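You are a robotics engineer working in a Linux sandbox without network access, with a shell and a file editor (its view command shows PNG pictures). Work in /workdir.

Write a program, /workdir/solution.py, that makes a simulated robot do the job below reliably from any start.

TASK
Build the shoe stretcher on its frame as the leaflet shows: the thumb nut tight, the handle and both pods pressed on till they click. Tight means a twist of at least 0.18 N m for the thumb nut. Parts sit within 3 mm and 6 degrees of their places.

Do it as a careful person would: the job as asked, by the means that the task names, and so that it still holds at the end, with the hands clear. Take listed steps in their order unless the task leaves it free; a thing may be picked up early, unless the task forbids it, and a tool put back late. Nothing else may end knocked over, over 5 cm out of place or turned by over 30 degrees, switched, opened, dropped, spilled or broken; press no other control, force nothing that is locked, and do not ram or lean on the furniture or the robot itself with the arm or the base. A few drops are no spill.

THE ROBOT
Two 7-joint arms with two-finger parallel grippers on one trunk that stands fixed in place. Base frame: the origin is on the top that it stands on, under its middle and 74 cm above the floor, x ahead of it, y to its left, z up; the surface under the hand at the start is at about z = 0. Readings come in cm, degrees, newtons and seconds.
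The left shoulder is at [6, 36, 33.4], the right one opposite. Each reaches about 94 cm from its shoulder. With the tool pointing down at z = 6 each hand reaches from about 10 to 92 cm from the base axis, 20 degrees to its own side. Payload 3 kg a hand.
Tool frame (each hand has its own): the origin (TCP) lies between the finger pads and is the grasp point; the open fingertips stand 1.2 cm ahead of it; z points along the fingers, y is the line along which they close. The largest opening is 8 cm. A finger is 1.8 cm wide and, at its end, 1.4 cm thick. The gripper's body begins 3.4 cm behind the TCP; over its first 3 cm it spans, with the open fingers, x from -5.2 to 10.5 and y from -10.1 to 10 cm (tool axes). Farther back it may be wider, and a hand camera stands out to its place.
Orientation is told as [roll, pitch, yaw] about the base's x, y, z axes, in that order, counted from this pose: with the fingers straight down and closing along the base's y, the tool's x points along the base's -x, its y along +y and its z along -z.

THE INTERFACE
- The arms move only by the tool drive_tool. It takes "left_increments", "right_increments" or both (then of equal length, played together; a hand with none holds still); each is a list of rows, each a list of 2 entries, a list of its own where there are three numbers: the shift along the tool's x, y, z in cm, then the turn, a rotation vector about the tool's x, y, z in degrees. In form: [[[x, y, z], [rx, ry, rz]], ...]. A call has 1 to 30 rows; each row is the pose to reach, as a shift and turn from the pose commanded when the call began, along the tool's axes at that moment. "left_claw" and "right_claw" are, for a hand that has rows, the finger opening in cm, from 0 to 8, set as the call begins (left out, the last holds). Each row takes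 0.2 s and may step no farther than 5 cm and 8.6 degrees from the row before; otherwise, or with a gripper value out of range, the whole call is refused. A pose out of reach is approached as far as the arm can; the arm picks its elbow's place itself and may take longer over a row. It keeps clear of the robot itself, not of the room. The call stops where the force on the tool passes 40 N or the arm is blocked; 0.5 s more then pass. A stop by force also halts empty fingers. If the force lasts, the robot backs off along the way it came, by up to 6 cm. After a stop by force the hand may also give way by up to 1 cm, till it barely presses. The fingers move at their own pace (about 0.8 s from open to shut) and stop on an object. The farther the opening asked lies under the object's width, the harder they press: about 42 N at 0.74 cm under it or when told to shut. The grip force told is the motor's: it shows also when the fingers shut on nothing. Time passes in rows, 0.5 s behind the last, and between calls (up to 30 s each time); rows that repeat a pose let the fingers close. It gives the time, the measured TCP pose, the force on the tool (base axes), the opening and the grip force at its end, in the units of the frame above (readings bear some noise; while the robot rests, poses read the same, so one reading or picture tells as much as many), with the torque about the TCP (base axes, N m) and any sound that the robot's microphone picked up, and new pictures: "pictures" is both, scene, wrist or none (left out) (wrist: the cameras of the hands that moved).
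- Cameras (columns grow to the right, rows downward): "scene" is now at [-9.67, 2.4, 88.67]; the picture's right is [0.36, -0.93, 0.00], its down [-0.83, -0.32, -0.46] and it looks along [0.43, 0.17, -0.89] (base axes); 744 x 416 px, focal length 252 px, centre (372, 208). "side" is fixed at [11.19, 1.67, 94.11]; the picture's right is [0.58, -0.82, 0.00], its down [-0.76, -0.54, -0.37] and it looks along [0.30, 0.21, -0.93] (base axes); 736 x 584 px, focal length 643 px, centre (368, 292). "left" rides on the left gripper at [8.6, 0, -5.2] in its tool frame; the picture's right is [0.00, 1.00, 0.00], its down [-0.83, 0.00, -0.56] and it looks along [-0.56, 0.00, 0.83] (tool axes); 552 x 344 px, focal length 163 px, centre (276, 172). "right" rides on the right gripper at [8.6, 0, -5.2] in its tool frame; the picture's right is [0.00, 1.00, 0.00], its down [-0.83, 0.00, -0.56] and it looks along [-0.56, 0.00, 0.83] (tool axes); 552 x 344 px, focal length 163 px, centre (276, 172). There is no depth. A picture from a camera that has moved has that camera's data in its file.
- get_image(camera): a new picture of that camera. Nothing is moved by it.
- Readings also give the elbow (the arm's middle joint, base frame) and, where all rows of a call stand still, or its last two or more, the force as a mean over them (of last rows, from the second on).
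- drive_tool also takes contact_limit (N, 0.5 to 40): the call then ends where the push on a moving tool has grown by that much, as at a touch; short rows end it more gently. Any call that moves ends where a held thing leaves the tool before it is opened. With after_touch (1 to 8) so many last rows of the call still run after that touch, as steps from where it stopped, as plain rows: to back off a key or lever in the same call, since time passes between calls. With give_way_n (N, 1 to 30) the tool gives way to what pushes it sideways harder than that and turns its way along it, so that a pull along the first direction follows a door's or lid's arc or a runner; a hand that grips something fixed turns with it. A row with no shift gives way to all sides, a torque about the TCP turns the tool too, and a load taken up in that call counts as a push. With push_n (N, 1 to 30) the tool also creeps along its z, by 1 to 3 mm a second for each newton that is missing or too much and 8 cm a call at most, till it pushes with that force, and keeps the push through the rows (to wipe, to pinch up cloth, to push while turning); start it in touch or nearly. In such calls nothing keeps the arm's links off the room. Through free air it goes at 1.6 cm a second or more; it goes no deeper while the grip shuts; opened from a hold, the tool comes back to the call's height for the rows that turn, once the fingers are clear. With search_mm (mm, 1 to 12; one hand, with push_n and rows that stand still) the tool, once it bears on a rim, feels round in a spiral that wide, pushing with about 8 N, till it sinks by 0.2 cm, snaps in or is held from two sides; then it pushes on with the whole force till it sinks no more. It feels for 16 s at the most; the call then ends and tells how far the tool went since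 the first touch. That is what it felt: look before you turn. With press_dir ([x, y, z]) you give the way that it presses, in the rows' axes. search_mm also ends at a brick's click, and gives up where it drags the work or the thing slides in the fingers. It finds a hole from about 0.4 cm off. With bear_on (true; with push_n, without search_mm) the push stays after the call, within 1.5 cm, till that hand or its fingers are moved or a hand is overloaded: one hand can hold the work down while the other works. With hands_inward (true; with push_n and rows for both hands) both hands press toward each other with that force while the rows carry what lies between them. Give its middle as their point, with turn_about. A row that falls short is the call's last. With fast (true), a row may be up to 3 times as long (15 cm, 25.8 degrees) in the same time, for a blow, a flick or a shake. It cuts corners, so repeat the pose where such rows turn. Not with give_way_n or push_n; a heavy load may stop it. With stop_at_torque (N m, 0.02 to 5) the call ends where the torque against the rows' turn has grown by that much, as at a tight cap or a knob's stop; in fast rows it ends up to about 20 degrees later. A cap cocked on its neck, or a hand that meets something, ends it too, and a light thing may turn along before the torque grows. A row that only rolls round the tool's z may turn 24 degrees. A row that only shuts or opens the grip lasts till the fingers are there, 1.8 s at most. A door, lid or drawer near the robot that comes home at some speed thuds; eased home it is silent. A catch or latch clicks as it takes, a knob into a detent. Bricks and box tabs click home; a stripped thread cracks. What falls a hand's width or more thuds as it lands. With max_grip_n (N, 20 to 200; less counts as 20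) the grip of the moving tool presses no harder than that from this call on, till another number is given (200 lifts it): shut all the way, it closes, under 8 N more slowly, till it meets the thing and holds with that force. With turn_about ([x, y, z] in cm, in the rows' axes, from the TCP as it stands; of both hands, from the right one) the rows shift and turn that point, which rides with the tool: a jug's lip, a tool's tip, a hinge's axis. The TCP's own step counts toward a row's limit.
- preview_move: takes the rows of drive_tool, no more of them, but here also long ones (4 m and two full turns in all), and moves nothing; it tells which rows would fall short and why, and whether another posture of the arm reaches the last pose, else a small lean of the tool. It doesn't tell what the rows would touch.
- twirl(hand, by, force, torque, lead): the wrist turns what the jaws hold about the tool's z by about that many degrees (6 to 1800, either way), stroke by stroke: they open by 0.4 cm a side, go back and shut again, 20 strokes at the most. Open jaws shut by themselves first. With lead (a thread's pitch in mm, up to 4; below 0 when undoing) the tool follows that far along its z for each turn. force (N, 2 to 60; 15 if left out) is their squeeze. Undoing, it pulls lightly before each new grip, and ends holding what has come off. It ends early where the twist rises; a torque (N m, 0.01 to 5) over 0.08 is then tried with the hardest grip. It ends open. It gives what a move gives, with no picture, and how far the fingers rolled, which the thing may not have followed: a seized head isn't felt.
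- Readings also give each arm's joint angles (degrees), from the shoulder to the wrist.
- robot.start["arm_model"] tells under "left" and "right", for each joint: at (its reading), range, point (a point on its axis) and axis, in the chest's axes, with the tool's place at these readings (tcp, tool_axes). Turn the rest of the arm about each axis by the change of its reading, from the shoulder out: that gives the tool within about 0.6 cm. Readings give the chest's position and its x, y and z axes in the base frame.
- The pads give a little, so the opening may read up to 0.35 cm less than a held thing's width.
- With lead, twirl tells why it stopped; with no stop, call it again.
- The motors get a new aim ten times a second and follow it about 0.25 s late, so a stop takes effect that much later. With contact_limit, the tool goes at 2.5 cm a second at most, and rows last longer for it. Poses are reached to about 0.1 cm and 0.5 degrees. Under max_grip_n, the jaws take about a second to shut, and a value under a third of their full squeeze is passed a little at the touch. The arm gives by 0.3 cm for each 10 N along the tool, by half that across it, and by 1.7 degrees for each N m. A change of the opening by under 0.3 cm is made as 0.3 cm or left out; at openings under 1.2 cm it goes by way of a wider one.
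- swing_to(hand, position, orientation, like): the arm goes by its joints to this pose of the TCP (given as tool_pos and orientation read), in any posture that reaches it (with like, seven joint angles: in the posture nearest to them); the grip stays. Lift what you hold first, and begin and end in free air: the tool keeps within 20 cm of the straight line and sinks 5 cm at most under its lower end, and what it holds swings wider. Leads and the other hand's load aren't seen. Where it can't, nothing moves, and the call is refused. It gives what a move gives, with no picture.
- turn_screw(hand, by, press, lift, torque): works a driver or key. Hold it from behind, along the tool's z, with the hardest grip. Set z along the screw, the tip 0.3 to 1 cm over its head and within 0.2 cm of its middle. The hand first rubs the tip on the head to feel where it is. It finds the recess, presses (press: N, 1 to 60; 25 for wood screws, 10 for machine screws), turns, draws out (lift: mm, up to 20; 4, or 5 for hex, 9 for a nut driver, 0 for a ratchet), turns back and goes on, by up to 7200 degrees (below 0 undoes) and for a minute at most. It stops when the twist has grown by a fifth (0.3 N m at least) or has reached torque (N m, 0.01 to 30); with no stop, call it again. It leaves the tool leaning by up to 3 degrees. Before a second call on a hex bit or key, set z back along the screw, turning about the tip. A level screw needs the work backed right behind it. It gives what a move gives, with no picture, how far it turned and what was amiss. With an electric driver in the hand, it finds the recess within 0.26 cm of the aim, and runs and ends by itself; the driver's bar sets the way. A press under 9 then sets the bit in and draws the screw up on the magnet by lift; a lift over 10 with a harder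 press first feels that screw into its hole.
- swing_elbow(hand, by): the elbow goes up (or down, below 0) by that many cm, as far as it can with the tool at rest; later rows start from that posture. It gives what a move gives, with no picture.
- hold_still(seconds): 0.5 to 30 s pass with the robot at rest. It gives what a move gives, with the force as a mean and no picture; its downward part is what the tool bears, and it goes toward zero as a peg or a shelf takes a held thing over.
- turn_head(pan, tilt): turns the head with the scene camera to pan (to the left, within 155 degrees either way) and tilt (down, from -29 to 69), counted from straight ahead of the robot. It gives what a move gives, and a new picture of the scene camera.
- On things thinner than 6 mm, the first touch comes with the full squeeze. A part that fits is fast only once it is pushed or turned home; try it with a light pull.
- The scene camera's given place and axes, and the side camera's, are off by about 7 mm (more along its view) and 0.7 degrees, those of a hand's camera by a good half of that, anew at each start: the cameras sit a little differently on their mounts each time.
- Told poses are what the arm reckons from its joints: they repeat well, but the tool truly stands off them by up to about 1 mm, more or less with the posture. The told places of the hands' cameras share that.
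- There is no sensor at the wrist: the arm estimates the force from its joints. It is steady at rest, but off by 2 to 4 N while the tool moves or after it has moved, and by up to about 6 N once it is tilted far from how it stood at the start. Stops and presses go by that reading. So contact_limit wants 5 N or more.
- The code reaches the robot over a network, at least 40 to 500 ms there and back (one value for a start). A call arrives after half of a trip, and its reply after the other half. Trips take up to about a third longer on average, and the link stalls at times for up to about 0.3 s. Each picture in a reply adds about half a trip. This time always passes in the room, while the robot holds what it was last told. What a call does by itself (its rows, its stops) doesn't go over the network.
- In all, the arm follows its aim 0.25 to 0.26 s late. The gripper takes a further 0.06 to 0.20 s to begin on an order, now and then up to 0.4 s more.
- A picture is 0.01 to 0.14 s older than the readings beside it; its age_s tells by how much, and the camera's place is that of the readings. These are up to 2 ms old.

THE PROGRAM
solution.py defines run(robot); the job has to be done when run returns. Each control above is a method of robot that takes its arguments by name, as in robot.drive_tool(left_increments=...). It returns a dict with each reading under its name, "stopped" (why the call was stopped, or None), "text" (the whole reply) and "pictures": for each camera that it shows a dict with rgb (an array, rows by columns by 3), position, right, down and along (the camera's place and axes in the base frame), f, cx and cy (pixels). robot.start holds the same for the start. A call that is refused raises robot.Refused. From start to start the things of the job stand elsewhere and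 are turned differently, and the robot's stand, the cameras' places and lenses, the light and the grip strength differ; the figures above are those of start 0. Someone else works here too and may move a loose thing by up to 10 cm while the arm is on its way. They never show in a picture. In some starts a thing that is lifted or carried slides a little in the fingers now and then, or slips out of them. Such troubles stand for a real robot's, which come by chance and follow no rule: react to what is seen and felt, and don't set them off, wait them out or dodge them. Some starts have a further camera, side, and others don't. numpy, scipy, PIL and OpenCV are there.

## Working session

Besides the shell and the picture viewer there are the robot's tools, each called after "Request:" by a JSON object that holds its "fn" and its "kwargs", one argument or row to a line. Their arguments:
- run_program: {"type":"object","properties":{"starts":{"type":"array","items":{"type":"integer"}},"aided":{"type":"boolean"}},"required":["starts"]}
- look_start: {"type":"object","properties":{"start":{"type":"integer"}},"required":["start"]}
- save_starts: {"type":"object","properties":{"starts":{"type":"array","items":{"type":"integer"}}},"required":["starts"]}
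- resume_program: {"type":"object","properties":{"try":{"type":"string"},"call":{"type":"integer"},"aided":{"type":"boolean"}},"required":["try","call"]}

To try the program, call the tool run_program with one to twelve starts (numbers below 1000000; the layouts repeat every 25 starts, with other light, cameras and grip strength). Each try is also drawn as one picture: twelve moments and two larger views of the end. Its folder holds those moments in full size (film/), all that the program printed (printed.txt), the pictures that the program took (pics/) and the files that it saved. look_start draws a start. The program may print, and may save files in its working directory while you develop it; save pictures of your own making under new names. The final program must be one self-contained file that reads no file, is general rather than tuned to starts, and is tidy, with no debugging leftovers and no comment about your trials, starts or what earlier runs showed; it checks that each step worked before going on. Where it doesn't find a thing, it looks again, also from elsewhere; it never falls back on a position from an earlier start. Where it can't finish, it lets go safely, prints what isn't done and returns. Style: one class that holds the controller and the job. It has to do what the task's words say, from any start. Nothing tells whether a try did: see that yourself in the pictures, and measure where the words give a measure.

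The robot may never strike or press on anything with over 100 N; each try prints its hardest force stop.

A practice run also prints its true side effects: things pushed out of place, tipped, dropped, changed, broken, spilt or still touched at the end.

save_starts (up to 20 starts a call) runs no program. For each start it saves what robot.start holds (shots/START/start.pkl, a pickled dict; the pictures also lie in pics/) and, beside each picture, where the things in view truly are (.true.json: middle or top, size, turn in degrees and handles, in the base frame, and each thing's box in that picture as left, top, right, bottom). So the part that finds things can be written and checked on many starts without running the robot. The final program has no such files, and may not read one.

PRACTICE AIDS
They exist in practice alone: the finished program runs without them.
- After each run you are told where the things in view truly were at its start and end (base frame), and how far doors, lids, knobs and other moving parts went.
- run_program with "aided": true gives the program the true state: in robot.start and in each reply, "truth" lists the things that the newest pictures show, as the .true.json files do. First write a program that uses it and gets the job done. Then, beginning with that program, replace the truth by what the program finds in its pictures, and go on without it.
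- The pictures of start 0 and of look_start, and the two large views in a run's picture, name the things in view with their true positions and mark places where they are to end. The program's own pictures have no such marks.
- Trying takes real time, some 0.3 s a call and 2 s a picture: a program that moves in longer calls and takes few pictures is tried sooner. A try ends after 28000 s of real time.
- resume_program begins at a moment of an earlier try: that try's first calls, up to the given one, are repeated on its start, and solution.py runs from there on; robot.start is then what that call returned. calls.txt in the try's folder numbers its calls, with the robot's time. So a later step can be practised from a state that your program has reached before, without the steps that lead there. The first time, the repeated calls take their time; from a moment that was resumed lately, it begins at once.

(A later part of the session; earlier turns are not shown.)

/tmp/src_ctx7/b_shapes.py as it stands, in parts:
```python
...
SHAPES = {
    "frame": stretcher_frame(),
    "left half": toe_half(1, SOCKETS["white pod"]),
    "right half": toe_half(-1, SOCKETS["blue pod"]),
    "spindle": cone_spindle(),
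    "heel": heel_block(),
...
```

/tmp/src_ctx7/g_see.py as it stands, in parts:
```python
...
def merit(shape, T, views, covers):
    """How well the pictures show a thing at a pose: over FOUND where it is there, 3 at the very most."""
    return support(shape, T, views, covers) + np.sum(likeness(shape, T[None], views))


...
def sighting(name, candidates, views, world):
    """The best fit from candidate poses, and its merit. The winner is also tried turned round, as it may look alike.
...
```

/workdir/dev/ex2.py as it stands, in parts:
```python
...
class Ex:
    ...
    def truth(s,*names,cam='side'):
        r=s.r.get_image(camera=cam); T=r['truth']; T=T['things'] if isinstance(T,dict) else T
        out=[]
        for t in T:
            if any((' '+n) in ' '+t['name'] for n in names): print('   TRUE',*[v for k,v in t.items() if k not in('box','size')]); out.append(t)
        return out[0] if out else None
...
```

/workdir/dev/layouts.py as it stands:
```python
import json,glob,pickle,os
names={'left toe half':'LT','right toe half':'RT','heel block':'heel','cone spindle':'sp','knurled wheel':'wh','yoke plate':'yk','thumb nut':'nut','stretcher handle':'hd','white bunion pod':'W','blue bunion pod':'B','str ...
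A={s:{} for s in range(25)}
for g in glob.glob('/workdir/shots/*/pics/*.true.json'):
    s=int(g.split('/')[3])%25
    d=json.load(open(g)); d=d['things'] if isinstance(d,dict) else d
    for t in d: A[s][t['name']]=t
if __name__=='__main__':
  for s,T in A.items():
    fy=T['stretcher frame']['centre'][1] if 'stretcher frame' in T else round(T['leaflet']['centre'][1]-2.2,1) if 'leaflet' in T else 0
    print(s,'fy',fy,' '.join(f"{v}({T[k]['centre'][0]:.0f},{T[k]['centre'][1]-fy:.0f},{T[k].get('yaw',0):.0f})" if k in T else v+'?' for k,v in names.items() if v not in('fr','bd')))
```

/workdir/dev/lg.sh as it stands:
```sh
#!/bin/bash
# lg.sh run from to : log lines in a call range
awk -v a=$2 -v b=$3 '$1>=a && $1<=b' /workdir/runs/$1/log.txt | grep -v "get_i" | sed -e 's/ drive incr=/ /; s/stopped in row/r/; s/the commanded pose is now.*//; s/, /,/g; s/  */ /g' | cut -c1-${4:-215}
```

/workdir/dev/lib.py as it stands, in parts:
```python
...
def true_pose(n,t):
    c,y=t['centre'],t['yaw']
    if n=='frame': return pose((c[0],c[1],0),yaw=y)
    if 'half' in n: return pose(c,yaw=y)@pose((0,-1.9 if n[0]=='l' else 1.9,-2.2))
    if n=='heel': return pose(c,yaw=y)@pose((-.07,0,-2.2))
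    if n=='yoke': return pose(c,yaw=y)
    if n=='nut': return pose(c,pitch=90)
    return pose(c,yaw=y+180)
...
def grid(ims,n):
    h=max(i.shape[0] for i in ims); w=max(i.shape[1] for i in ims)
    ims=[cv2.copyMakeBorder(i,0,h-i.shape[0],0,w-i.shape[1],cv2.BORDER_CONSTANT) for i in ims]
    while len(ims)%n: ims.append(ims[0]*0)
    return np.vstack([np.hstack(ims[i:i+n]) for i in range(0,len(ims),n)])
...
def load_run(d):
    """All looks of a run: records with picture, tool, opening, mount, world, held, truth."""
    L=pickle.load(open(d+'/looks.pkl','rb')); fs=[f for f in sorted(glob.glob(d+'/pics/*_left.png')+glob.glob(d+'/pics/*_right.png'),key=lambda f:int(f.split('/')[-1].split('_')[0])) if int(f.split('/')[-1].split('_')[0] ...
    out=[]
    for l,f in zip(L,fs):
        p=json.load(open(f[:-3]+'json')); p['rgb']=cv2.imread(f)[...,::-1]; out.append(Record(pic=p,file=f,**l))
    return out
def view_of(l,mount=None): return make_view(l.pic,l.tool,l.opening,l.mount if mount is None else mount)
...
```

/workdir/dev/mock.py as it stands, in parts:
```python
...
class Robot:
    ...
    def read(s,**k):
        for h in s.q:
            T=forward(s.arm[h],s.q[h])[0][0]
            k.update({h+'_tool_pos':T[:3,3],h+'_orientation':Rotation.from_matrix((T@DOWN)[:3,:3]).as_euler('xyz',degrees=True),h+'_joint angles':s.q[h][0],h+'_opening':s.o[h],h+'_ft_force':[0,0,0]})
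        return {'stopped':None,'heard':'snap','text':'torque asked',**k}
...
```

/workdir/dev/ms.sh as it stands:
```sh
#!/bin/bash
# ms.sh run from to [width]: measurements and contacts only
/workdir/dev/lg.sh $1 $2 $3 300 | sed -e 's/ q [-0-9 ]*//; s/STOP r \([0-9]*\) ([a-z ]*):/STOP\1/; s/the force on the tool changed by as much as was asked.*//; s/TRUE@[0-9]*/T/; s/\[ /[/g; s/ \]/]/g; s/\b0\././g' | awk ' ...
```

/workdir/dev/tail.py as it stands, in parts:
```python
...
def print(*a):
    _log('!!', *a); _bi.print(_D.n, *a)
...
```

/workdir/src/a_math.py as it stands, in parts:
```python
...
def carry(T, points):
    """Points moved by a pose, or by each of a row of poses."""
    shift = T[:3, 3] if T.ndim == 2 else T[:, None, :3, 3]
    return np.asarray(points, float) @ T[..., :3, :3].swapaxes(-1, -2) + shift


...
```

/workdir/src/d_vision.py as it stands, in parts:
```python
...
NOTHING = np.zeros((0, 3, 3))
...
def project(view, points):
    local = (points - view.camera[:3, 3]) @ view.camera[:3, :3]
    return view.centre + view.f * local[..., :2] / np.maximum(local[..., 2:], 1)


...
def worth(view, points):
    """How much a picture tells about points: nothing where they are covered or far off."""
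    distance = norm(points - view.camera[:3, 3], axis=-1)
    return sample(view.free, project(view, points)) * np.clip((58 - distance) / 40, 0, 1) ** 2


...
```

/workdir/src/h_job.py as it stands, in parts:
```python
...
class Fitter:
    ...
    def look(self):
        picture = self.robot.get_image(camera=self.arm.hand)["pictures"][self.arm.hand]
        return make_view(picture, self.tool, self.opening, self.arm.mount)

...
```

```bash
cd /workdir; grep -E "SEE heel|PLAN heel|!!" runs/031_start59/log.txt | awk '$1<=450' | cut -c1-170 | sed 's/  */ /g' | awk 'NR<8 || NR>20' | head -60
```

```text
 34 69 SEE heel 1.08 [42.64 -6.5 2.2 ] hd -72 up [ 0. -0. 1.] 13 TRUE@34 [10.2, 10.8, 2.2] -41.0 0
 34 69 SEE heel 1.05 [42.3 -6.66 2.2 ] hd 37 up [ 0. -0. 1.] 13 TRUE@34 [10.2, 10.8, 2.2] -41.0 0
 34 69 SEE heel 1.09 [42.65 -6.51 2.2 ] hd -71 up [0. 0. 1.] 13 TRUE@34 [10.2, 10.8, 2.2] -41.0 0
 62 135 SEE heel 1.02 [42.43 -6.36 2.2 ] hd -65 up [-0. -0. 1.] 9 TRUE@62 [10.2, 10.8, 2.2] -41.0 0
 62 135 SEE heel 1.09 [26.77 -7.06 2.21] hd 83 up [-0. -0. 1.] 9 TRUE@62 [10.2, 10.8, 2.2] -41.0 0
 62 135 SEE heel 1.34 [19.63 43.07 3.99] hd -136 up [-0.26 -0.21 -0.94] 9 TRUE@62 [10.2, 10.8, 2.2] -41.0 0
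 62 135 SEE heel 1.37 [20.33 43.12 4.35] hd -134 up [-0.2 -0.17 -0.97] 9 TRUE@62 [10.2, 10.8, 2.2] -41.0 0
128 266 SEE heel 1.37 [20.47 43.16 4.69] hd -138 up [-0.24 -0.2 -0.95] 9 TRUE@128 [10.2, 10.8, 2.2] -41.0 0
128 266 SEE heel 1.30 [20.78 43.15 4.53] hd -144 up [0.13 0.15 0.98] 9 TRUE@128 [10.2, 10.8, 2.2] -41.0 0
128 266 !! Trying again: the heel was not found.
222 428 SEE heel 1.37 [36.08 6.92 2.2 ] hd 11 up [ 0. -0. 1.] 9 TRUE@222 [10.2, 10.8, 2.2] -41.0 0
222 428 SEE heel 1.44 [36.18 7.01 2.2 ] hd -99 up [-0. 0. 1.] 9 TRUE@222 [10.2, 10.8, 2.2] -41.0 0
222 428 SEE heel 1.79 [36.98 6.94 1.33] hd 151 up [-0.72 0.31 -0.62] 9 TRUE@222 [10.2, 10.8, 2.2] -41.0 0
222 428 PLAN heel None 1.1s
222 428 !! Trying again: there is no way to take the heel.
226 442 SEE heel 1.62 [37.77 3.27 2.52] hd 174 up [-1. -0.01 0.04] 2 TRUE@226 [10.2, 10.8, 2.2] -41.0 0
229 450 SEE heel 1.55 [37.77 3.32 1.62] hd 103 up [-0.53 0.82 -0.24] 3 TRUE@229 [10.2, 10.8, 2.2] -41.0 0
231 458 SEE heel 1.65 [36.77 -0.16 0.67] hd 110 up [-0.25 0.66 -0.71] 4 TRUE@231 [10.2, 10.8, 2.2] -41.0 0
253 494 SEE heel 1.59 [36.09 7.44 2.72] hd 85 up [-0.02 1. -0.1 ] 13 TRUE@253 [10.2, 10.8, 2.2] -41.0 0
253 494 SEE heel 1.61 [36.05 7.45 2.68] hd 86 up [-0.01 0.99 -0.12] 13 TRUE@253 [10.2, 10.8, 2.2] -41.0 0
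253 494 SEE heel 1.86 [35.37 7.59 1.79] hd -84 up [-0.21 0.91 -0.36] 13 TRUE@253 [10.2, 10.8, 2.2] -41.0 0
253 494 PLAN heel None 3.1s
253 494 !! Trying again: there is no way to take the heel.
257 516 SEE heel 1.56 [37.68 2.58 1.97] hd 95 up [ 0.15 0.98 -0.16] 2 TRUE@257 [10.2, 10.8, 2.2] -41.0 0
260 524 SEE heel 1.67 [35.33 5.22 1.51] hd -87 up [-0.41 0.87 -0.27] 3 TRUE@260 [10.2, 10.8, 2.2] -41.0 0
262 532 SEE heel 1.63 [36.63 1.03 0.91] hd 89 up [ 0.22 -0.59 -0.78] 4 TRUE@262 [10.2, 10.8, 2.2] -41.0 0
284 567 SEE heel 1.75 [36.68 7.98 3.23] hd -147 up [-1. -0.05 0.03] 13 TRUE@284 [10.2, 10.8, 2.2] -41.0 0
284 567 PLAN heel None 1.9s
284 567 !! Trying again: there is no way to take the heel.
288 579 SEE heel 1.63 [37.72 3.22 2.24] hd 100 up [ 0.07 0.98 -0.18] 2 TRUE@288 [10.2, 10.8, 2.2] -41.0 0
291 588 SEE heel 1.55 [37.85 3.99 1.51] hd 108 up [-0.77 0.61 -0.19] 3 TRUE@291 [10.2, 10.8, 2.2] -41.0 0
293 594 SEE heel 1.73 [36.11 -0.28 0.78] hd 88 up [ 0.05 -0.71 -0.7 ] 4 TRUE@293 [10.2, 10.8, 2.2] -41.0 0
293 594 PLAN heel None 2.1s
293 594 !! Trying again: there is no way to take the heel.
297 606 SEE heel 1.55 [35.12 4.02 2.65] hd -55 up [-1. 0.06 -0.04] 2 TRUE@297 [10.2, 10.8, 2.2] -41.0 0
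300 615 SEE heel 1.60 [35.09 3.75 1.62] hd 80 up [-0.54 -0.83 -0.13] 3 TRUE@300 [10.2, 10.8, 2.2] -41.0 0
329 660 SEE heel 1.59 [36.67 7.56 2.2 ] hd 90 up [-0. -0. 1.] 11 TRUE@329 [10.2, 10.8, 2.2] -41.0 0
329 660 SEE heel 1.52 [36.5 7.79 1.99] hd -71 up [-0. -0.04 -1. ] 11 TRUE@329 [10.2, 10.8, 2.2] -41.0 0
329 660 SEE heel 1.73 [36.54 7.68 0.86] hd -87 up [0.24 0.62 0.74] 11 TRUE@329 [10.2, 10.8, 2.2] -41.0 0
329 660 PLAN heel None 5.7s
329 660 !! Trying again: there is no way to take the heel.
333 684 SEE heel 1.61 [37.7 3.26 2.27] hd 100 up [ 0.06 0.98 -0.19] 2 TRUE@333 [10.2, 10.8, 2.2] -41.0 0
336 693 SEE heel 1.58 [38.01 3.53 1.05] hd -94 up [-0.58 -0.8 -0.16] 3 TRUE@336 [10.2, 10.8, 2.2] -41.0 0
338 701 SEE heel 1.66 [36.24 0.29 0.75] hd -66 up [-0.4 0.56 -0.73] 4 TRUE@338 [10.2, 10.8, 2.2] -41.0 0
360 738 SEE heel 1.82 [36.3 7.82 2.75] hd -90 up [-1. 0.08 -0.01] 13 TRUE@360 [10.2, 10.8, 2.2] -41.0 0
360 738 PLAN heel None 2.2s
360 738 !! Trying again: there is no way to take the heel.
364 751 SEE heel 1.59 [37.78 3.18 2.18] hd 99 up [ 0.03 0.99 -0.12] 2 TRUE@364 [10.2, 10.8, 2.2] -41.0 0
367 760 SEE heel 1.52 [37.88 3.32 2.32] hd 91 up [-0.58 0.81 -0.02] 3 TRUE@367 [10.2, 10.8, 2.2] -41.0 0
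369 767 SEE heel 1.69 [36.94 -0.28 0.49] hd 99 up [-0.02 0.75 -0.66] 4 TRUE@369 [10.2, 10.8, 2.2] -41.0 0
391 803 SEE heel 1.72 [36.87 7.6 2.54] hd 90 up [ 0.01 -1. -0.01] 13 TRUE@391 [10.2, 10.8, 2.2] -41.0 0
391 803 PLAN heel None 2.8s
391 803 !! Trying again: there is no way to take the heel.
395 816 SEE heel 1.63 [37.74 3.36 2.27] hd 100 up [ 0.05 0.99 -0.16] 2 TRUE@395 [10.2, 10.8, 2.2] -41.0 0
398 824 SEE heel 1.62 [37.42 5.16 1.15] hd -109 up [-0.84 0.49 0.24] 3 TRUE@398 [10.2, 10.8, 2.2] -41.0 0
400 832 SEE heel 1.77 [36.64 0.24 0.75] hd -168 up [ 0.6 0.16 -0.79] 4 TRUE@400 [10.2, 10.8, 2.2] -41.0 0
400 832 PLAN heel None 1.3s
400 832 !! Trying again: there is no way to take the heel.
404 842 SEE heel 1.62 [36.66 0.35 0.84] hd -172 up [ 0.58 0.15 -0.8 ] 2 TRUE@404 [10.2, 10.8, 2.2] -41.0 0
407 851 SEE heel 1.61 [34.57 3. 0.89] hd -47 up [-0.95 0.23 -0.21] 3 TRUE@407 [10.2, 10.8, 2.2] -41.0 0
```

```bash
cd /workdir; export OMP_NUM_THREADS=1; cat > /tmp/a.py <<'E'
exec(open('/workdir/dev/lib.py').read())
L=load_run('/workdir/runs/031_start59'); l=[l for l in L[10:] if l.hand=='left'][0]; m=l.mount
V=[view_of(x,m) for x in L[1:10]]; T=true_pose('heel',[x.truth['heel'] for x in L if 'heel' in x.truth][0])
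c=carry(T,SHAPES['heel'].centre)
ims=[]
for v,x in zip(V,L[1:10]):
    print(x.n,project(v,c),worth(v,c),merit(SHAPES['heel'],T,[v],NOTHING))
    if worth(v,c)>0:
        im=cv2.imread(x.file); cv2.circle(im,tuple(project(v,c).astype(int)),25,(0,255,0),1); ims.append(im)
print(sighting('heel',[T],V,{}))
cv2.imwrite('/workdir/pics/look.png',grid(ims,3))
E
python /tmp/a.py; python dev/layouts.py | head -40
```

```text
5 [ 551.68 -241.01] 0.0 0.0
7 [ 250.77 -505.22] 0.0 0.0
9 [-101.56 -256.23] 0.0 0.0
11 [168.49 247.04] 0.0 0.7577796084326663
13 [ 73.55 167.74] 0.4063668471110017 1.8892892218198178
15 [-11.09 -36.56] 0.0 0.32715872331563833
17 [205.64 232.05] 0.0 0.8067240678549334
19 [268.99 267.68] 0.1974034239397284 1.728824109564094
21 [363.03 241.21] 0.0 0.0
(np.float64(1.8817414987328007), array([[ 0.76,  0.65,  0.  , 10.19],
       [-0.65,  0.76, -0.  , 10.86],
       [-0.  ,  0.  ,  1.  , -0.  ],
       [ 0.  ,  0.  ,  0.  ,  1.  ]]))
0 fy 14.8 LT(48,-15,-60) RT(25,-20,-121) heel(49,27,-63) sp(26,12,77) wh(49,17,92) yk(49,11,-88) nut(42,-2,-20) hd(29,25,77) W(42,18,-110) B(35,17,176)
1 fy 14.8 LT(46,-11,-88) RT(24,-12,-97) heel(39,29,-154) sp(28,11,88) wh(50,21,148) yk(50,14,-89) nut(47,1,96) hd(28,25,88) W(30,-5,-5) B(37,-22,134)
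2 fy 9.8 LT(45,-20,-79) RT(22,-18,-98) heel(48,30,6) sp(24,10,87) wh(45,20,97) yk(46,14,-83) nut(29,-8,-125) hd(25,24,87) W(28,11,-11) B(31,-18,84)
3 fy 9.8 LT(52,-14,-90) RT(24,-14,-85) heel(40,28,172) sp(28,15,88) wh(47,19,94) yk(48,13,-86) nut(11,8,-21) hd(29,29,88) W(16,1,-41) B(40,-20,-120)
4 fy 9.8 LT(49,-19,-109) RT(19,-11,-88) heel(46,31,-85) sp(19,9,78) wh(45,18,91) yk(45,12,-89) nut(31,20,9) hd(22,22,78) W(27,-10,-89) B(30,-3,149)
5 fy 9.8 LT(49,-17,-88) RT(16,-8,-119) heel(43,32,-8) sp(28,10,89) wh(45,18,85) yk(45,12,-94) nut(45,25,178) hd(29,23,89) W(50,4,58) B(36,22,5)
6 fy 29.8 LT(46,-19,-88) RT(27,-19,-75) heel(48,26,108) sp(22,7,113) wh(45,18,90) yk(45,12,-90) nut(36,20,-173) hd(17,19,113) W(35,30,-65) B(39,-15,-28)
7 fy 19.8 LT(50,-21,-91) RT(23,-14,-117) heel(28,31,-106) sp(24,9,112) wh(45,13,92) yk(45,7,-88) nut(49,25,173) hd(18,21,112) W(47,19,-102) B(22,-4,-62)
8 fy 9.8 LT(50,-18,-88) RT(28,-19,-121) heel(34,22,-42) sp(18,7,73) wh(48,19,94) yk(49,12,-86) nut(42,22,-110) hd(22,20,73) W(43,26,123) B(42,-15,-86)
9 fy 9.8 LT(44,-18,-75) RT(26,-21,-111) heel(10,1,-41) sp(27,10,82) wh(47,19,97) yk(48,13,-83) nut(47,-7,127) hd(28,24,82) W(13,-9,-123) B(50,26,9)
10 fy 9.8 LT(49,-20,-80) RT(25,-11,-123) heel(50,28,-163) sp(20,11,72) wh(50,17,87) yk(49,11,-93) nut(38,20,-173) hd(25,24,72) W(32,16,111) B(43,13,123)
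11 fy 9.8 LT(48,-17,-105) RT(19,-12,-53) heel(32,31,-164) sp(23,8,79) wh(49,22,85) yk(48,15,-95) nut(37,19,85) hd(26,22,79) W(29,-10,-165) B(43,-5,150)
12 fy 9.8 LT(44,-16,-88) RT(23,-11,-117) heel(35,25,-174) sp(20,7,76) wh(47,19,95) yk(48,12,-85) nut(31,18,-150) hd(23,21,76) W(32,-17,-106) B(38,19,7)
13 fy 9.8 LT(43,-15,-90) RT(20,-14,-100) heel(35,19,-138) sp(17,5,66) wh(44,23,101) yk(45,17,-79) nut(42,31,-81) hd(23,18,66) W(54,26,7) B(62,28,-135)
14 fy 14.8 LT(48,-19,-77) RT(18,-12,-78) heel(53,29,-37) sp(25,5,89) wh(49,19,79) yk(48,13,-101) nut(46,-6,-88) hd(26,19,89) W(32,0,-134) B(12,-1,-59)
15 fy 9.8 LT(48,-20,-90) RT(22,-17,-89) heel(34,26,-118) sp(22,4,98) wh(48,19,90) yk(48,12,-90) nut(30,-7,-25) hd(20,18,98) W(52,6,149) B(38,17,154)
16 fy -35.2 LT(49,34,-115) RT(20,44,-70) heel(39,75,16) sp(23,63,108) wh(49,73,84) yk(49,66,-89) nut(34,38,-153) hd(19,76,108) W(42,66,-117) B(50,80,-91)
17 fy 9.8 LT(50,-14,-104) RT(26,-8,-97) heel(39,24,124) sp(27,12,99) wh(49,18,93) yk(50,11,-87) nut(54,33,42) hd(25,26,99) W(41,17,137) B(31,-0,120)
18 fy 9.8 LT(50,-12,-101) RT(27,-11,-64) heel(52,30,-166) sp(28,11,98) wh(50,20,90) yk(50,14,-90) nut(42,24,-71) hd(26,24,98) W(17,0,-8) B(34,20,93)
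19 fy 9.8 LT(43,-21,-91) RT(27,-16,-73) heel(32,18,144) sp(20,8,79) wh(49,18,91) yk(49,12,-89) nut(41,16,148) hd(23,22,79) W(30,1,34) B(30,26,112)
20 fy -25.2 LT(50,40,-96) RT(15,46,-82) heel(38,78,73) sp(22,64,96) wh(49,73,92) yk(49,67,-88) nut(35,34,-17) hd(21,78,96) W(21,86,-31) B(49,80,-52)
21 fy 9.8 LT(49,-21,-78) RT(28,-18,-72) heel(30,30,-100) sp(26,6,90) wh(44,22,100) yk(45,16,-80) nut(49,-5,165) hd(26,20,90) W(20,-7,-22) B(37,22,-54)
22 fy 9.8 LT(49,-20,-105) RT(24,-16,-86) heel(47,28,0) sp(27,12,98) wh(48,18,91) yk(48,12,-89) nut(21,-4,-39) hd(25,26,98) W(33,-22,-37) B(42,8,116)
23 fy 14.8 LT(52,-15,-88) RT(29,-14,-84) heel(36,26,44) sp(23,6,104) wh(46,19,92) yk(46,13,-88) nut(33,35,44) hd(20,19,104) W(30,15,-79) B(38,-19,110)
24 fy -15.2 LT(52,41,-90) RT(30,36,-90) heel(10,81,64) sp(21,60,96) wh(47,73,98) yk(48,66,-82) nut(38,81,145) hd(19,73,96) W(27,70,-3) B(44,31,30)
```

View /workdir/pics/look.png

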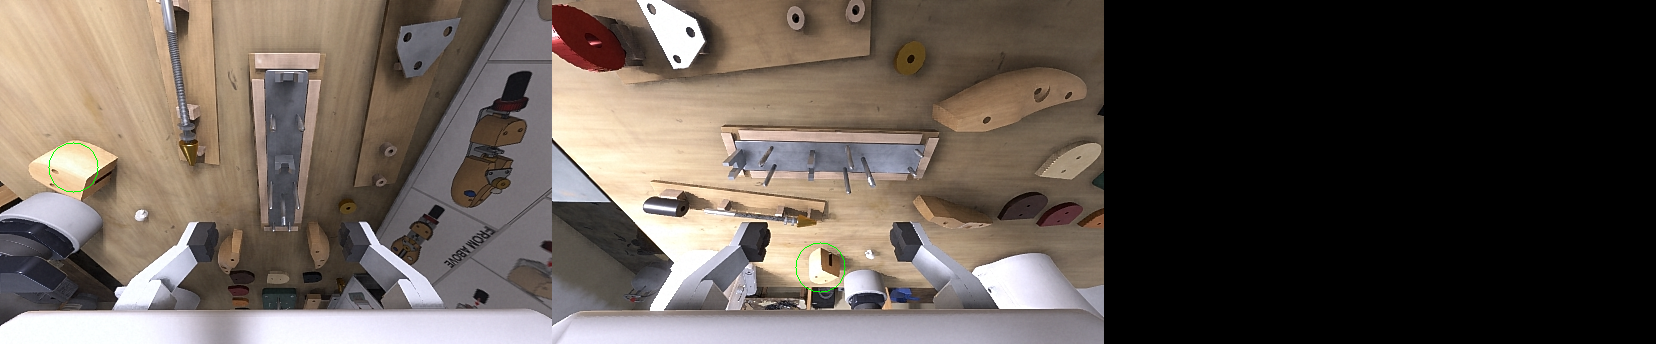

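```bash
cd /workdir; dev/ms.sh 031_start59 560 640 | head -60
```

```text
563 1338 MEAS handle s0.89 slid [-.05 .01 -.02 .47 1.34 -.16] miss [-.07 -2.28 -.14] [1.2 -. -.5] fr [.01 .17 -.03] c [36.58 27.84 3.87] T [36.6,27.8,3.9] 104.0 92
565 1340 MEAS handle s0.89 slid [-.06 .01 -.02 .47 1.78 -.22] miss [.04 -1.78 .01] [1.7 -. -.5] fr [.01 .14 -.02] c [36.47 27.31 3.71] T [36.5,27.3,3.7] 103.0 92
567 1342 MEAS handle s0.89 slid [-.06 .01 -.02 .46 2. -.25] miss [.03 -1.73 -.02] [.4 -. -.1] fr [.01 .1 -.02] c [36.51 27.23 3.78] T [36.5,27.3,3.8] 178.0 90
568 1361 . L 15 push=18 pres=[.7,-.0,.7] sear=3 > [36.41,25.86,4.86] [-.4,42.6,89.3] F [2.7,9.9,2.3] o 2.34{'the left tool went since the first touch': '[-.15,-.04,-
569 1361 MEAS handle s0.91 slid [-.05 .02 -.05 .01 2.47 .02] miss [.08 .11 -.06] [.1 -. .3] fr [-.06 .04 -.1] c [36.4 25.33 3.76] T [36.4,25.4,3.7] 81.0 91
570 1366 . L 15 push=30 pres=[.7,-.0,.7] > [36.49,25.5,4.91] [-2.0,41.8,88.3] F [.1,29.5,5.3] o 2.34{'heard': 'snap'}
573 1369 SEAT handle s0.91 off [-.02 -.19 -.] [. . .4] T [36.5,25.3,3.8] 178.0 90
573 1369 PLAN white pod left mount c2.7 take [14. .86 1.55] 0,-16,-161 put [39.3 1.67 5.52] 0,74,-60 w2.8 n37 .9s
576 1380 SEE white pod 1.92 [12.73 .38 .8] hd -153 up [-. . 1.] 1 T [13.1,.7,.8] -123.0 90
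576 1380 SEE white pod 2.06 [12.84 .26 .8] hd -129 up [-. -. 1.] 1 T [13.1,.7,.8] -123.0 90
578 1385 . L 9 cont=10 > [13.72,.94,1.5] [-.1,-16.1,-153.4] F [.5,-.6,-.1] o 2.74
579 1386 . L 1 claw=.0 > [13.72,.94,1.51] [-.1,-16.1,-153.4] F [.7,-.6,-.2] o 1.65
584 1394 MEAS white pod s0.54 slid [.04 .09 -.03 .05 .48 .48] miss [-.13 -.04 -1.96] [-.5 -.6 -.] fr [-.01 .02 -.07] c [39.06 2.38 6.25] T [38.9,2.3,6.6] -59.0 150
586 1396 MEAS white pod s0.50 slid [.04 .09 -.02 .03 .54 .48] miss [.02 -.02 -1.27] [-.6 -.6 -.] fr [-.02 .03 -.1] c [38.9 2.36 5.53] T [38.7,2.2,6.0] -59.0 150
587 1398 . L 6 cont=7 > [39.23,1.61,5.85] [1.0,74.3,-59.0] F [-.7,-.1,3.5] o 1.66
588 1398 MEAS white pod s0.56 slid [.04 .1 -.03 -.01 .56 .46] miss [-.02 .02 -.55] [-.6 -.6 -.] fr [-.02 .01 -.16] c [38.93 2.31 4.75] T [38.8,2.2,5.2] -59.0 150
591 1402 SEAT white pod s0.70 off [.01 -.02 .58] [.4 .1 .] T [38.8,2.3,5.2] -59.0 157
592 1406 . L 11 claw=.0 > [38.91,2.36,9.2] [.0,.1,-60.4] F [1.6,-.5,.3] o .0
593 1408 . L 7 cont=8 > [38.93,2.32,7.54] [-.2,-.2,-59.9] F [2.2,-.8,1.7] o .0STOP7 
594 1412 . L 15 push=30 pres=[.0,.0,1.0] > [39.04,2.04,7.45] [-.2,-.8,-60.0] F [-1.9,-.7,28.6] o .0
596 1413 SEAT white pod s0.60 off [-.01 -. .36] [. -.2 -.] T [38.8,2.3,5.2] -59.0 152
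597 1415 . L 2 claw=.0 > [38.96,2.19,8.95] [.0,.5,-60.1] F [1.2,.8,.3] o .0
598 1417 . L 6 cont=8 > [38.98,2.29,7.49] [.3,-.1,-60.0] F [.7,-.8,1.2] o .0STOP6 
599 1421 . L 15 push=30 pres=[.0,-.0,1.0] > [38.79,2.0,7.09] [-.1,-.7,-60.5] F [-10.3,-.8,28.8] o .0
601 1422 SEAT white pod s0.51 off [.01 . .09] [-.1 .3 .] T [38.8,2.3,5.2] -60.0 134
602 1424 . L 2 claw=.0 > [38.97,2.26,8.7] [-.2,.2,-59.7] F [.6,-1.2,.0] o .0
603 1426 . L 6 cont=8 > [38.98,2.32,7.2] [.0,-.2,-60.1] F [.7,-.1,.6] o .0STOP6 
604 1430 . L 15 push=30 pres=[.0,.0,1.0] > [39.16,1.86,7.06] [.2,-.9,-60.3] F [-3.7,-2.8,29.6] o .0
606 1432 SEAT white pod s0.51 off [. .01 .32] [-.2 .1 -.] T [38.9,2.4,5.1] -61.0 126
607 1434 . L 2 claw=.0 > [39.07,2.31,9.03] [-.1,-.1,-59.8] F [.9,.0,.0] o .0
608 1436 . L 7 cont=8 > [39.05,2.39,7.15] [-.1,-.1,-59.7] F [1.8,.2,1.0] o .0STOP7 
609 1440 . L 15 push=30 pres=[.0,.0,1.0] > [39.23,1.89,7.08] [.1,-.7,-59.8] F [-3.0,-3.0,28.2] o .0
610 1441 !! Trying again: the white pod would not go home.
613 1444 SEAT white pod s0.58 off [. -. .11] [.1 . .] T [38.9,2.3,5.1] -57.0 125
615 1448 SEAT white pod s0.44 off [-. . -.01] [-. -. -.] T [38.9,2.3,5.1] -57.0 125
615 1448 SEE white pod 1.72 [38.97 2.46 4.76] hd 169 up [-1. .02 -.09] 2 T [38.9,2.3,5.1] -57.0 125
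616 1448 SEAT white pod s0.52 off [. .01 -.09] [-.2 . .] T [38.9,2.3,5.1] -57.0 125
617 1452 . L 4 claw=.0 > [38.99,2.28,8.58] [.0,-.3,-149.9] F [1.4,-.1,.4] o .0
618 1454 . L 7 cont=8 > [39.0,2.26,7.13] [.0,-.4,-149.9] F [1.9,-.9,.8] o .0STOP7 
619 1458 . L 15 push=30 pres=[.0,-.0,1.0] > [39.12,2.1,7.06] [.5,.2,-149.7] F [-1.9,-.5,29.9] o .0
621 1460 SEAT white pod s0.68 off [.01 -.01 .49] [.2 .1 .] T [38.8,2.2,5.1] -55.0 114
622 1462 . L 2 claw=.0 > [38.94,2.32,9.17] [-.2,-.2,-149.7] F [1.8,.4,-.4] o .0
623 1464 . L 6 cont=8 > [39.09,2.38,7.1] [.4,.2,-149.8] F [1.0,-.8,-.1] o .0
624 1467 . L 15 push=30 pres=[-.0,-.0,1.0] > [39.18,2.07,7.02] [.9,.2,-149.8] F [-2.2,.6,28.5] o .0
626 1468 SEAT white pod s0.65 off [.01 -.01 .48] [.3 .2 .] T [38.8,2.1,5.0] -55.0 110
627 1470 . L 2 claw=.0 > [39.05,2.41,9.25] [-.5,-.1,-149.8] F [1.0,-.1,.0] o .0
628 1473 . L 7 cont=8 > [39.02,2.34,7.08] [.1,.3,-149.8] F [1.0,-.9,1.4] o .0
629 1476 . L 15 push=30 pres=[-.0,-.0,1.0] > [39.14,2.13,6.99] [.4,.3,-149.9] F [-2.7,3.1,29.0] o .0
631 1478 SEAT white pod s0.68 off [. -.01 .53] [.3 .1 .] T [38.8,2.1,5.0] -54.0 106
632 1480 . L 2 claw=.0 > [39.04,2.29,9.22] [.2,-.2,-149.9] F [2.2,-.3,1.2] o .0
633 1482 . L 7 cont=8 > [39.0,2.4,7.06] [-.1,.1,-149.9] F [1.3,-.3,-.3] o .0
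634 1486 . L 15 push=30 pres=[-.0,.0,1.0] > [39.24,2.23,6.99] [.5,.2,-149.9] F [-1.2,2.2,29.5] o .0
635 1487 !! Trying again: the white pod would not go home.
638 1490 SEAT white pod s0.67 off [. -.01 .51] [.2 . -.] T [38.8,2.1,5.0] -57.0 101
640 1494 SEAT white pod s0.72 off [. .01 .07] [-.1 .1 .] T [38.8,2.1,5.0] -57.0 101
640 1494 SEE white pod 2.00 [39.06 2.26 4.77] hd 98 up [-1. -.03 -.04] 2 T [38.8,2.1,5.0] -57.0 101
```

```bash
cd /workdir; for s in 64 66 68; do echo == $s; grep -n "STOP" runs/031_start$s/log.txt | grep -v "changed by as much\|twist at\|left the tool" | cut -c1-330 | sed 's/  */ /g'; done; echo; grep -E "PLAN|!!" runs/031_start70/log.txt | cut -c1-150 | sed 's/  */ /g'| head -20
```

```text
== 64
87: 77 222 . R drive incr=9 cont=8 > [31.8, 18.42, 2.02] [0.2, -14.9, -1.1] F [1.7, 1.9, 1.0] o 0.0 q 89 41 -22 117 0 19 73 STOP stopped in row 9 (right hand): the force on the tool passed its limit at 40 N (the reading 
== 66
333:309 743 . L drive incr=17 claw=3.2 > [51.63, 43.22, 5.78] [0.1, 29.9, -40.1] F [0.3, 0.0, -2.4] o 3.24 q 1 25 -4 127 -23 51 -24 STOP stopped in row 17 (left hand): the force on the tool passed its limit at 40 N (the reading 
== 68
203:190 415 . L twirl by=720 forc=20 torq=0.3 lead=1.0 > [36.41, 5.59, 7.5] [-0.2, -0.3, -123.4] F [-0.4, 0.6, -0.8] o 2.38 q 8 15 32 149 -24 19 -61 STOP the force on the tool passed its limit at 40 N (the readings are from after the stop); the {'fingers rolled': '134.0', 'strokes': '3'}

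 66 138 PLAN heel left mount c1.8 take [38.03 54.2 3.18] 0,0,-107 put [36.5 35.88 4.6 ] 0,0,90 w7.5 n38 0.6s
 66 138 PLAN heel None 0.6s
 66 138 PLAN nut left mount c0.0 take [34.85 8.52 1.49] 0,0,-122 put [36.51 25.62 7.6 ] 0,0,-120 w3.6 n18 0.4s
 66 138 PLAN nut None 0.4s
 66 138 PLAN white pod left mount c5.0 take [22.29 60.49 1.55] 0,-16,150 put [39.4 21.79 5.52] 0,74,-60 w2.8 n51 0.5s
 66 138 PLAN white pod None 0.5s
 66 138 PLAN blue pod left stage c5.5 take [49.5 55.02 1.38] 0,0,-54 put [46.16 56.98 1.38] 0,0,-60 w2.6 n16 1.9s
 66 138 PLAN blue pod None 1.9s
 66 138 PLAN left half left shove c9.7 take [52.89 15.1 3.21] 0,-15,0 put [46.89 15.1 3.21] 0,-15,0 w4.9 n12 6.2s
 79 173 PLAN left half left mount c0.0 take [45.08 13.4 2.01] 0,0,-90 put [38.89 22.19 6.3 ] 0,0,-90 w5.5 n17 0.3s
101 198 PLAN right half right mount c1.1 take [15.69 17.94 1.69] 0,0,-82 put [34.27 20.56 6. ] 0,0,-90 w5.3 n20 0.5s
117 234 !! Trying again: no way to a pose was found.
117 234 PLAN right half right mount c1.1 take [15.69 17.94 1.69] 0,0,-82 put [34.27 20.56 6. ] 0,0,-90 w5.3 n20 0.5s
129 258 !! Trying again: no way to a pose was found.
129 258 PLAN right half right mount c1.1 take [15.69 17.94 1.69] 0,0,-82 put [34.27 20.56 6. ] 0,0,-90 w5.3 n20 0.5s
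141 281 !! Trying again: no way to a pose was found.
141 281 PLAN right half right mount c1.1 take [15.69 17.94 1.69] 0,0,-82 put [34.27 20.56 6. ] 0,0,-90 w5.3 n20 0.6s
153 305 !! Trying again: no way to a pose was found.
153 305 PLAN right half right mount c1.1 take [15.69 17.94 1.69] 0,0,-82 put [34.27 20.56 6. ] 0,0,-90 w5.3 n20 0.5s
165 328 !! Trying again: no way to a pose was found.
```

```bash
cd /workdir; echo 64; dev/lg.sh 031_start64 60 100 200 | grep -v "swing" | cut -c1-200 | grep -E "PLAN|SEE|!!|cont=|STOP|^ ?7[0-9] " | head -50; echo 66;  dev/lg.sh 031_start66 300 316 230 | grep -v swing
```

```text
64
 63 179 SEE white pod 2.17 [31.83 15.05 0.8 ] hd 43 up [-0. -0. 1.] 1 TRUE@63 [31.8,15.1,0.8] -134.0 90
 63 179 SEE white pod 2.18 [31.84 15.05 0.8 ] hd 44 up [0. 0. 1.] 1 TRUE@63 [31.8,15.1,0.8] -134.0 90
 65 184 . R 9 cont=8 > [31.75,18.42,1.95] [0.0,-15.1,0.0] F [0.5,2.6,-0.4] o 0.0 q 70 38 -5 116 -28 22 92 STOP r 9 (right hand): the force on the tool changed by as much as was asked; the 
 70 193 . R 20 claw=8.0 > [31.06,16.25,14.99] [-0.3,0.0,158.8] F [0.5,2.6,-1.6] o 7.94 q 31 23 33 120 -20 40 -80 
 71 197 . R 15 claw=8.0 > [31.81,16.98,15.0] [0.0,0.1,-90.0] F [0.4,4.3,-0.5] o 7.94 q 14 33 51 116 -36 46 -182 
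 72 197 SEE white pod 2.08 [31.83 15. 0.8 ] hd 44 up [-0. -0. 1.] 2 TRUE@72 [31.8,15.1,0.8] -134.0 90
 72 197 PLAN white pod None 2.6s
 72 197 PLAN white pod right shove c19.8 take [31.83 18.36 1.6 ] 0,-15,0 put [31.83 2.36 1.6 ] 0,-15,0 w0.0 n15 10.8s
 73 214 . R 20 claw=0.0 > [31.16,17.74,10.26] [0.2,-8.3,119.8] F [0.3,1.7,-0.4] o 0.0 q 38 28 24 121 -9 28 -51 
 74 218 . R 17 claw=0.0 > [30.69,18.41,5.92] [-0.2,-15.4,0.3] F [1.4,2.7,1.2] o 0.0 q 92 35 -24 120 -2 22 74 
 75 218 SEE white pod 2.16 [31.83 15.07 0.8 ] hd 44 up [-0. 0. 1.] 1 TRUE@75 [31.8,15.1,0.8] -134.0 90
 75 218 SEE white pod 2.14 [31.83 15.08 0.8 ] hd 44 up [-0. 0. 1.] 1 TRUE@75 [31.8,15.1,0.8] -134.0 90
 76 219 . R 1 > [31.1,18.45,4.48] [0.1,-14.8,-1.1] F [0.2,2.2,0.0] o 0.0 q 91 37 -23 118 0 21 74 
 77 222 . R 9 cont=8 > [31.8,18.42,2.02] [0.2,-14.9,-1.1] F [1.7,1.9,1.0] o 0.0 q 89 41 -22 117 0 19 73 STOP r 9 (right hand): the force on the tool passed its limit at 40 N (the reading 
 78 223 . R 4 > [30.63,18.39,6.31] [0.2,-14.9,-1.0] F [0.1,2.2,0.8] o 0.0 q 92 34 -24 120 -1 23 74 
 78 223 PLAN blue pod right mount c1.7 take [12.89 12.91 1.56] 0,-16,121 put [33.33 6.01 5.22] 0,74,-150 w2.8 n44 2.2s
 78 223 PLAN blue pod None 2.3s
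 78 223 PLAN left half left stage c6.4 take [46.99 -0.82 2.5 ] 0,-15,-76 put [43.23 -2.53 2.49] 0,-15,-80 w5.0 n15 0.8s
 79 229 . R 9 > [32.08,18.44,25.04] [0.2,-14.9,-1.1] F [0.7,2.8,0.2] o 0.0 q 95 13 -29 117 -9 45 74 
 86 246 SEE left half 1.91 [48.25 -4.23 2.2 ] hd -77 up [ 0. -0. 1.] 1 TRUE@86 [48.3,-4.2,2.2] -77.0 0
 86 246 SEE left half 1.91 [48.24 -4.23 2.2 ] hd -77 up [ 0. -0. 1.] 1 TRUE@86 [48.3,-4.2,2.2] -77.0 0
 88 250 . L 9 cont=10 > [47.08,-0.86,2.48] [0.1,-15.0,-77.0] F [-1.4,-2.3,-0.5] o 4.99 q 5 38 27 128 -42 8 -9 
 95 256 . L 3 cont=8 > [43.26,-2.48,2.56] [2.8,-15.3,-76.5] F [0.5,1.4,-0.1] o 3.12 q 18 35 18 131 -49 2 5 
 97 259 PLAN left half left mount c0.1 take [44.51 -7.18 2. ] 0,0,-80 put [38.85 7.14 6.3 ] 0,0,-90 w5.5 n19 0.2s
 99 261 SEE left half 2.16 [44.31 -6.03 2.21] hd -80 up [ 0. -0. 1.] 1 TRUE@99 [44.3,-6.0,2.2] -80.0 0
 99 261 SEE left half 2.16 [44.31 -6.03 2.21] hd -80 up [ 0. -0. 1.] 1 TRUE@99 [44.3,-6.0,2.2] -80.0 0
66
300 718 . R 9 claw=0.0 > [39.03,12.44,8.86] [0.1,0.0,-60.0] F [0.2,3.0,1.7] o 0.0 q 73 29 -17 118 15 33 105 
301 720 . R 7 cont=8 > [38.94,12.43,6.83] [0.1,0.0,-60.0] F [-0.6,-1.1,3.6] o 0.0 q 72 31 -16 118 16 31 104 
302 724 . R 15 push=30 pres=[-0.0,-0.0,1.0] > [39.1,12.51,6.64] [0.0,0.3,-59.5] F [-4.4,-6.4,29.3] o 0.0 q 72 32 -15 118 16 31 103 {'heard': 'snap'}
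303 725 . R 2 > [38.8,12.29,9.42] [-0.1,-0.2,-60.0] F [-1.3,-0.8,-0.4] o 0.0 q 73 28 -17 119 14 34 106 
304 725 SEAT white pod s0.77 off [0. 0. 0.03] [-0. 0. 0.] TRUE@304 [39.0,12.4,4.3] -70.0 0
304 725 PLAN blue pod left right c5.8 take [49.89 44.69 1.61] 0,30,-40 put [45.82 47.25 1.52] 0,-24,-30 w3.2 n23 3.1s
305 732 . R 8 > [38.82,12.31,25.05] [-0.1,-0.2,-60.0] F [0.3,-1.4,-2.2] o 0.0 q 76 12 -21 116 5 52 112 
309 743 . L 17 claw=3.2 > [51.63,43.22,5.78] [0.1,29.9,-40.1] F [0.3,0.0,-2.4] o 3.24 q 1 25 -4 127 -23 51 -24 STOP r 17 (left hand): the force on the tool passed its limit at 40 N (the reading 
310 746 . L 10 > [51.68,43.18,25.1] [0.1,29.9,-40.2] F [-0.6,0.3,-1.9] o 3.24 q 2 4 -3 124 -19 75 -32 
312 750 . L 11 claw=3.2 > [51.57,43.24,5.54] [0.1,30.0,-39.6] F [0.5,-0.2,-1.3] o 3.24 q 1 26 -4 127 -23 51 -24 
313 750 SEE blue pod 1.97 [49.86 44.84 0.8 ] hd 151 up [ 0.91 -0.01 0.41] 1 TRUE@313 [49.5,44.8,0.8] -91.0 90
313 750 SEE blue pod 2.01 [49.91 44.82 0.77] hd 134 up [0.94 0. 0.33] 1 TRUE@313 [49.5,44.8,0.8] -91.0 90
313 750 !! Trying again: the blue pod lies otherwise than it seemed to.
313 750 PLAN blue pod left right c10.9 take [49.97 44.78 1.51] 0,20,-39 put [45.89 47.21 1.52] 0,-25,-30 w3.2 n22 3.3s
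314 755 . L 3 claw=3.2 > [51.17,43.77,5.78] [-0.1,20.2,-39.3] F [0.1,0.5,-1.5] o 3.24 q -2 22 -3 133 -20 40 -28 
315 755 SEE blue pod 2.09 [49.85 44.82 0.79] hd 146 up [0.89 0.02 0.45] 1 TRUE@315 [49.5,44.8,0.8] -91.0 90
315 755 SEE blue pod 2.10 [49.83 44.83 0.8 ] hd 149 up [0.89 0.13 0.44] 1 TRUE@315 [49.5,44.8,0.8] -91.0 90
316 757 . L 1 > [50.61,44.28,4.36] [-1.3,17.0,-40.7] F [-0.6,-0.7,-0.8] o 3.24 q -5 23 -3 135 -18 35 -31 
```

```bash
cd /workdir; echo 68; dev/ms.sh 031_start68 176 250 200 | head -70
```

```text
68
176 295 . L 9 cont=10 > [41.11,30.55,1.57] [.0,-.3,36.9] F [1.1,-.8,1.4] o 3.64
177 296 . L 1 claw=.0 > [41.12,30.51,1.52] [.0,-.3,36.8] F [1.2,-.6,.4] o 2.45
181 301 MEAS nut s0.86 slid [-.11 -.05 .02 -.14 -.97 .1] miss [-.02 -.03 -1.88] [-.6 .7 -.] fr [.02 -.01 .] c [36.49 5.58 8.68] T [36.4,5.6,8.7] -92.0 0
183 302 MEAS nut s0.86 slid [-.12 -.06 .03 .19 -1.2 .12] miss [-.03 -.02 -1.12] [-.5 1.1 -.] fr [.04 .04 -.03] c [36.52 5.61 7.89] T [36.4,5.6,8.0] -92.0 0
184 304 . L 4 cont=7 > [36.37,5.55,8.22] [.0,.1,29.8] F [-.1,-.5,.3] o 2.45
185 304 MEAS nut s0.83 slid [-.13 -.05 .04 .1 -2.53 .09] miss [-.1 -.04 -.61] [-1.1 2.2 .] fr [.01 -. -.03] c [36.54 5.59 7.38] T [36.4,5.6,7.5] -91.0 1
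186 346 . L twirl by=720 forc=20 torq=.3 lead=1.0 > [36.34,5.62,7.92] [.0,-.6,-150.2] F [.3,.6,-.3] o 3.89{'fingers rolled': '720.0','strokes': '5'}
188 398 . L twirl by=720 forc=20 torq=.3 lead=1.0 > [36.43,5.68,7.6] [.5,.5,-150.8] F [-.1,.4,-1.4] o 3.78{'fingers rolled': '720.0','strokes': '6'}
190 415 . L twirl by=720 forc=20 torq=.3 lead=1.0 > [36.41,5.59,7.5] [-.2,-.3,-123.4] F [-.4,.6,-.8] o 2.38STOP the force on the tool passed its limit at 40 N (the readings are from after the stop); t
192 427 . L twirl by=720 forc=20 torq=.3 lead=1.0 > [36.44,5.54,7.53] [-.2,-.3,-127.5] F [.4,-.2,-.7] o 3.78STOP the twist at the wrist rose to the torque asked for {'fingers rolled': '1.0','strokes':
194 429 SEAT nut s0.87 off [-.01 .01 .15] [-.6 .2 -.] T [36.5,5.7,7.0] 120.0 0
194 429 PLAN wheel left mount c2.2 take [49.93 29.72 3.9] 15,0,-89 put [36.52 22.12 4.3] 0,0,-90 w5.2 n17 .3s
196 432 SEE wheel 2.47 [50.06 29.68 3.4] hd 89 up [-. . 1.] 1 T [50.1,29.7,3.4] 125.0 90
196 432 SEE wheel 2.47 [50.06 29.68 3.4] hd 89 up [-. . 1.] 1 T [50.1,29.7,3.4] 125.0 90
198 436 . L 9 cont=10 > [49.96,29.67,3.95] [15.0,-.2,-91.6] F [-.2,-1.3,.8] o 5.18
199 438 . L 1 claw=.0 > [49.96,29.67,3.98] [15.1,-.2,-91.6] F [-.2,-1.7,.7] o 3.53
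203 441 MEAS wheel s0.74 slid [-.02 -.04 .05 -.24 -1.02 .87] miss [.16 -4.1 .01] [1.1 -. .7] fr [. . .] c [36.36 26.22 3.79] T [36.4,26.2,3.8] -2.0 90
205 443 MEAS wheel s0.76 slid [-.02 -.04 .06 -.22 -.81 .79] miss [-.02 -3.62 -.02] [.8 -. .7] fr [-. -. -.] c [36.53 25.74 3.82] T [36.6,25.8,3.9] -2.0 90
206 446 . L 8 cont=7 > [36.62,24.69,4.33] [.2,-.1,-89.9] F [.6,.1,-.9] o 3.53
207 446 MEAS wheel s0.77 slid [-.02 -.04 .05 -.19 -.8 .52] miss [-.07 -2.54 .02] [.9 -. .4] fr [. -. -.] c [36.58 24.66 3.78] T [36.6,24.6,3.8] -2.0 90
208 448 . L 9 cont=9 > [36.56,22.08,4.35] [.2,-.1,-89.9] F [1.3,1.2,-1.0] o 3.53
209 448 MEAS wheel s0.72 slid [-.04 -.04 .06 -.18 -.61 .85] miss [. .09 .] [.7 -. .7] fr [.01 .01 -.01] c [36.52 22.03 3.79] T [36.6,22.1,3.8] -2.0 90
212 452 SEAT wheel s0.89 off [.01 . -.01] [-.9 -. .] T [36.6,22.1,3.7] 1.0 90
212 452 PLAN handle left stage c4.4 take [26.29 34.1 3.28] 0,30,8 put [40.25 36.26 2.05] 0,0,10 w5.8 n18 1.7s
214 458 SEE handle 2.41 [25.59 34.04 2.58] hd -82 up [. . 1.] 1 T [25.7,34.1,2.6] 94.0 92
214 458 SEE handle 2.41 [25.59 34.04 2.58] hd -82 up [. . 1.] 1 T [25.7,34.1,2.6] 94.0 92
216 462 . L 9 cont=10 > [25.94,34.09,3.3] [-.1,29.8,7.9] F [.7,-1.6,.5] o 5.83
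217 464 . L 1 claw=.0 > [25.94,34.1,3.29] [.4,30.0,8.2] F [-.2,-1.4,.6] o 4.64
221 467 MEAS handle s0.78 slid [-.07 .01 -.07 .62 -.93 -1.42] miss [-4.17 -10.81 .54] [.1 -. -10.2] fr [. -. .] c [40.31 36.32 3.25] T [40.4,36.4,3.3] -175.0 92
223 470 . L 4 cont=8 > [40.23,36.2,1.99] [.7,1.2,8.6] F [-.5,-1.0,1.9] o 4.64STOP4 
225 472 PLAN handle left mount c0.1 take [40.14 36.85 2.05] 0,0,-80 put [36.55 26.16 4.62] 0,0,-90 w3.7 n16 .3s
227 476 SEE handle 2.31 [40.34 36.2 1.23] hd -82 up [-. . 1.] 1 T [40.3,36.3,1.2] -174.0 91
227 476 SEE handle 2.31 [40.34 36.2 1.23] hd -82 up [-. -. 1.] 1 T [40.3,36.3,1.2] -174.0 91
229 480 . L 9 cont=10 > [40.28,36.88,2.01] [-.4,.2,-82.6] F [1.4,-2.1,-.4] o 3.67
230 481 . L 1 claw=.0 > [40.28,36.88,2.01] [-.5,.2,-82.5] F [1.4,-2.1,-.4] o 2.34
234 484 MEAS handle s0.82 slid [.09 -.03 -.04 -.14 -2.61 .06] miss [.06 -2.31 -.21] [2.8 -. -.3] fr [-. -. .] c [36.48 27.85 3.89] T [36.5,27.8,3.9] 179.0 91
236 486 MEAS handle s0.81 slid [.11 -.03 -.05 -.01 -2.66 .13] miss [-.03 -1.81 .] [-.2 . .2] fr [-. . -.] c [36.59 27.36 3.81] T [36.6,27.3,3.7] -177.0 88
237 506 . L 15 push=18 pres=[-1.0,.0,-.1] sear=3 > [36.58,25.97,4.72] [.2,2.9,-89.9] F [-.9,5.9,-.5] o 2.34{'the left tool went since the first touch': '[-.01,.01,.08]'}
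238 506 MEAS handle s0.88 slid [.15 -.04 -.07 .12 -3.2 .03] miss [. .04 -.19] [.3 -. -.1] fr [. . .] c [36.54 25.51 3.98] T [36.6,25.4,3.9] -179.0 89
239 510 . L 15 push=30 pres=[-1.0,-.0,-.1] > [36.54,25.83,4.72] [-.4,3.5,-89.8] F [-.8,27.2,-1.1] o 2.34{'heard': 'snap'}
242 514 SEAT handle s0.78 off [-.04 -.21 .02] [-.1 .1 .6] T [36.5,25.3,3.8] 180.0 90
242 514 PLAN white pod left mount c2.9 take [17.84 9.55 1.55] 0,-16,173 put [39.4 1.79 5.52] 0,74,-60 w2.8 n41 1.0s
247 524 SEE white pod 2.01 [16.67 9.75 .8] hd 172 up [. -. 1.] 1 T [16.6,9.8,.8] -8.0 90
247 524 SEE white pod 2.03 [16.67 9.77 .8] hd 167 up [. . 1.] 1 T [16.6,9.8,.8] -8.0 90
249 528 . L 9 cont=10 > [17.78,9.57,1.48] [-.3,-15.9,172.6] F [2.2,-1.6,.3] o 2.74
250 529 . L 1 claw=.0 > [17.78,9.58,1.49] [.2,-15.6,172.5] F [2.1,-2.1,-.5] o 1.48
```

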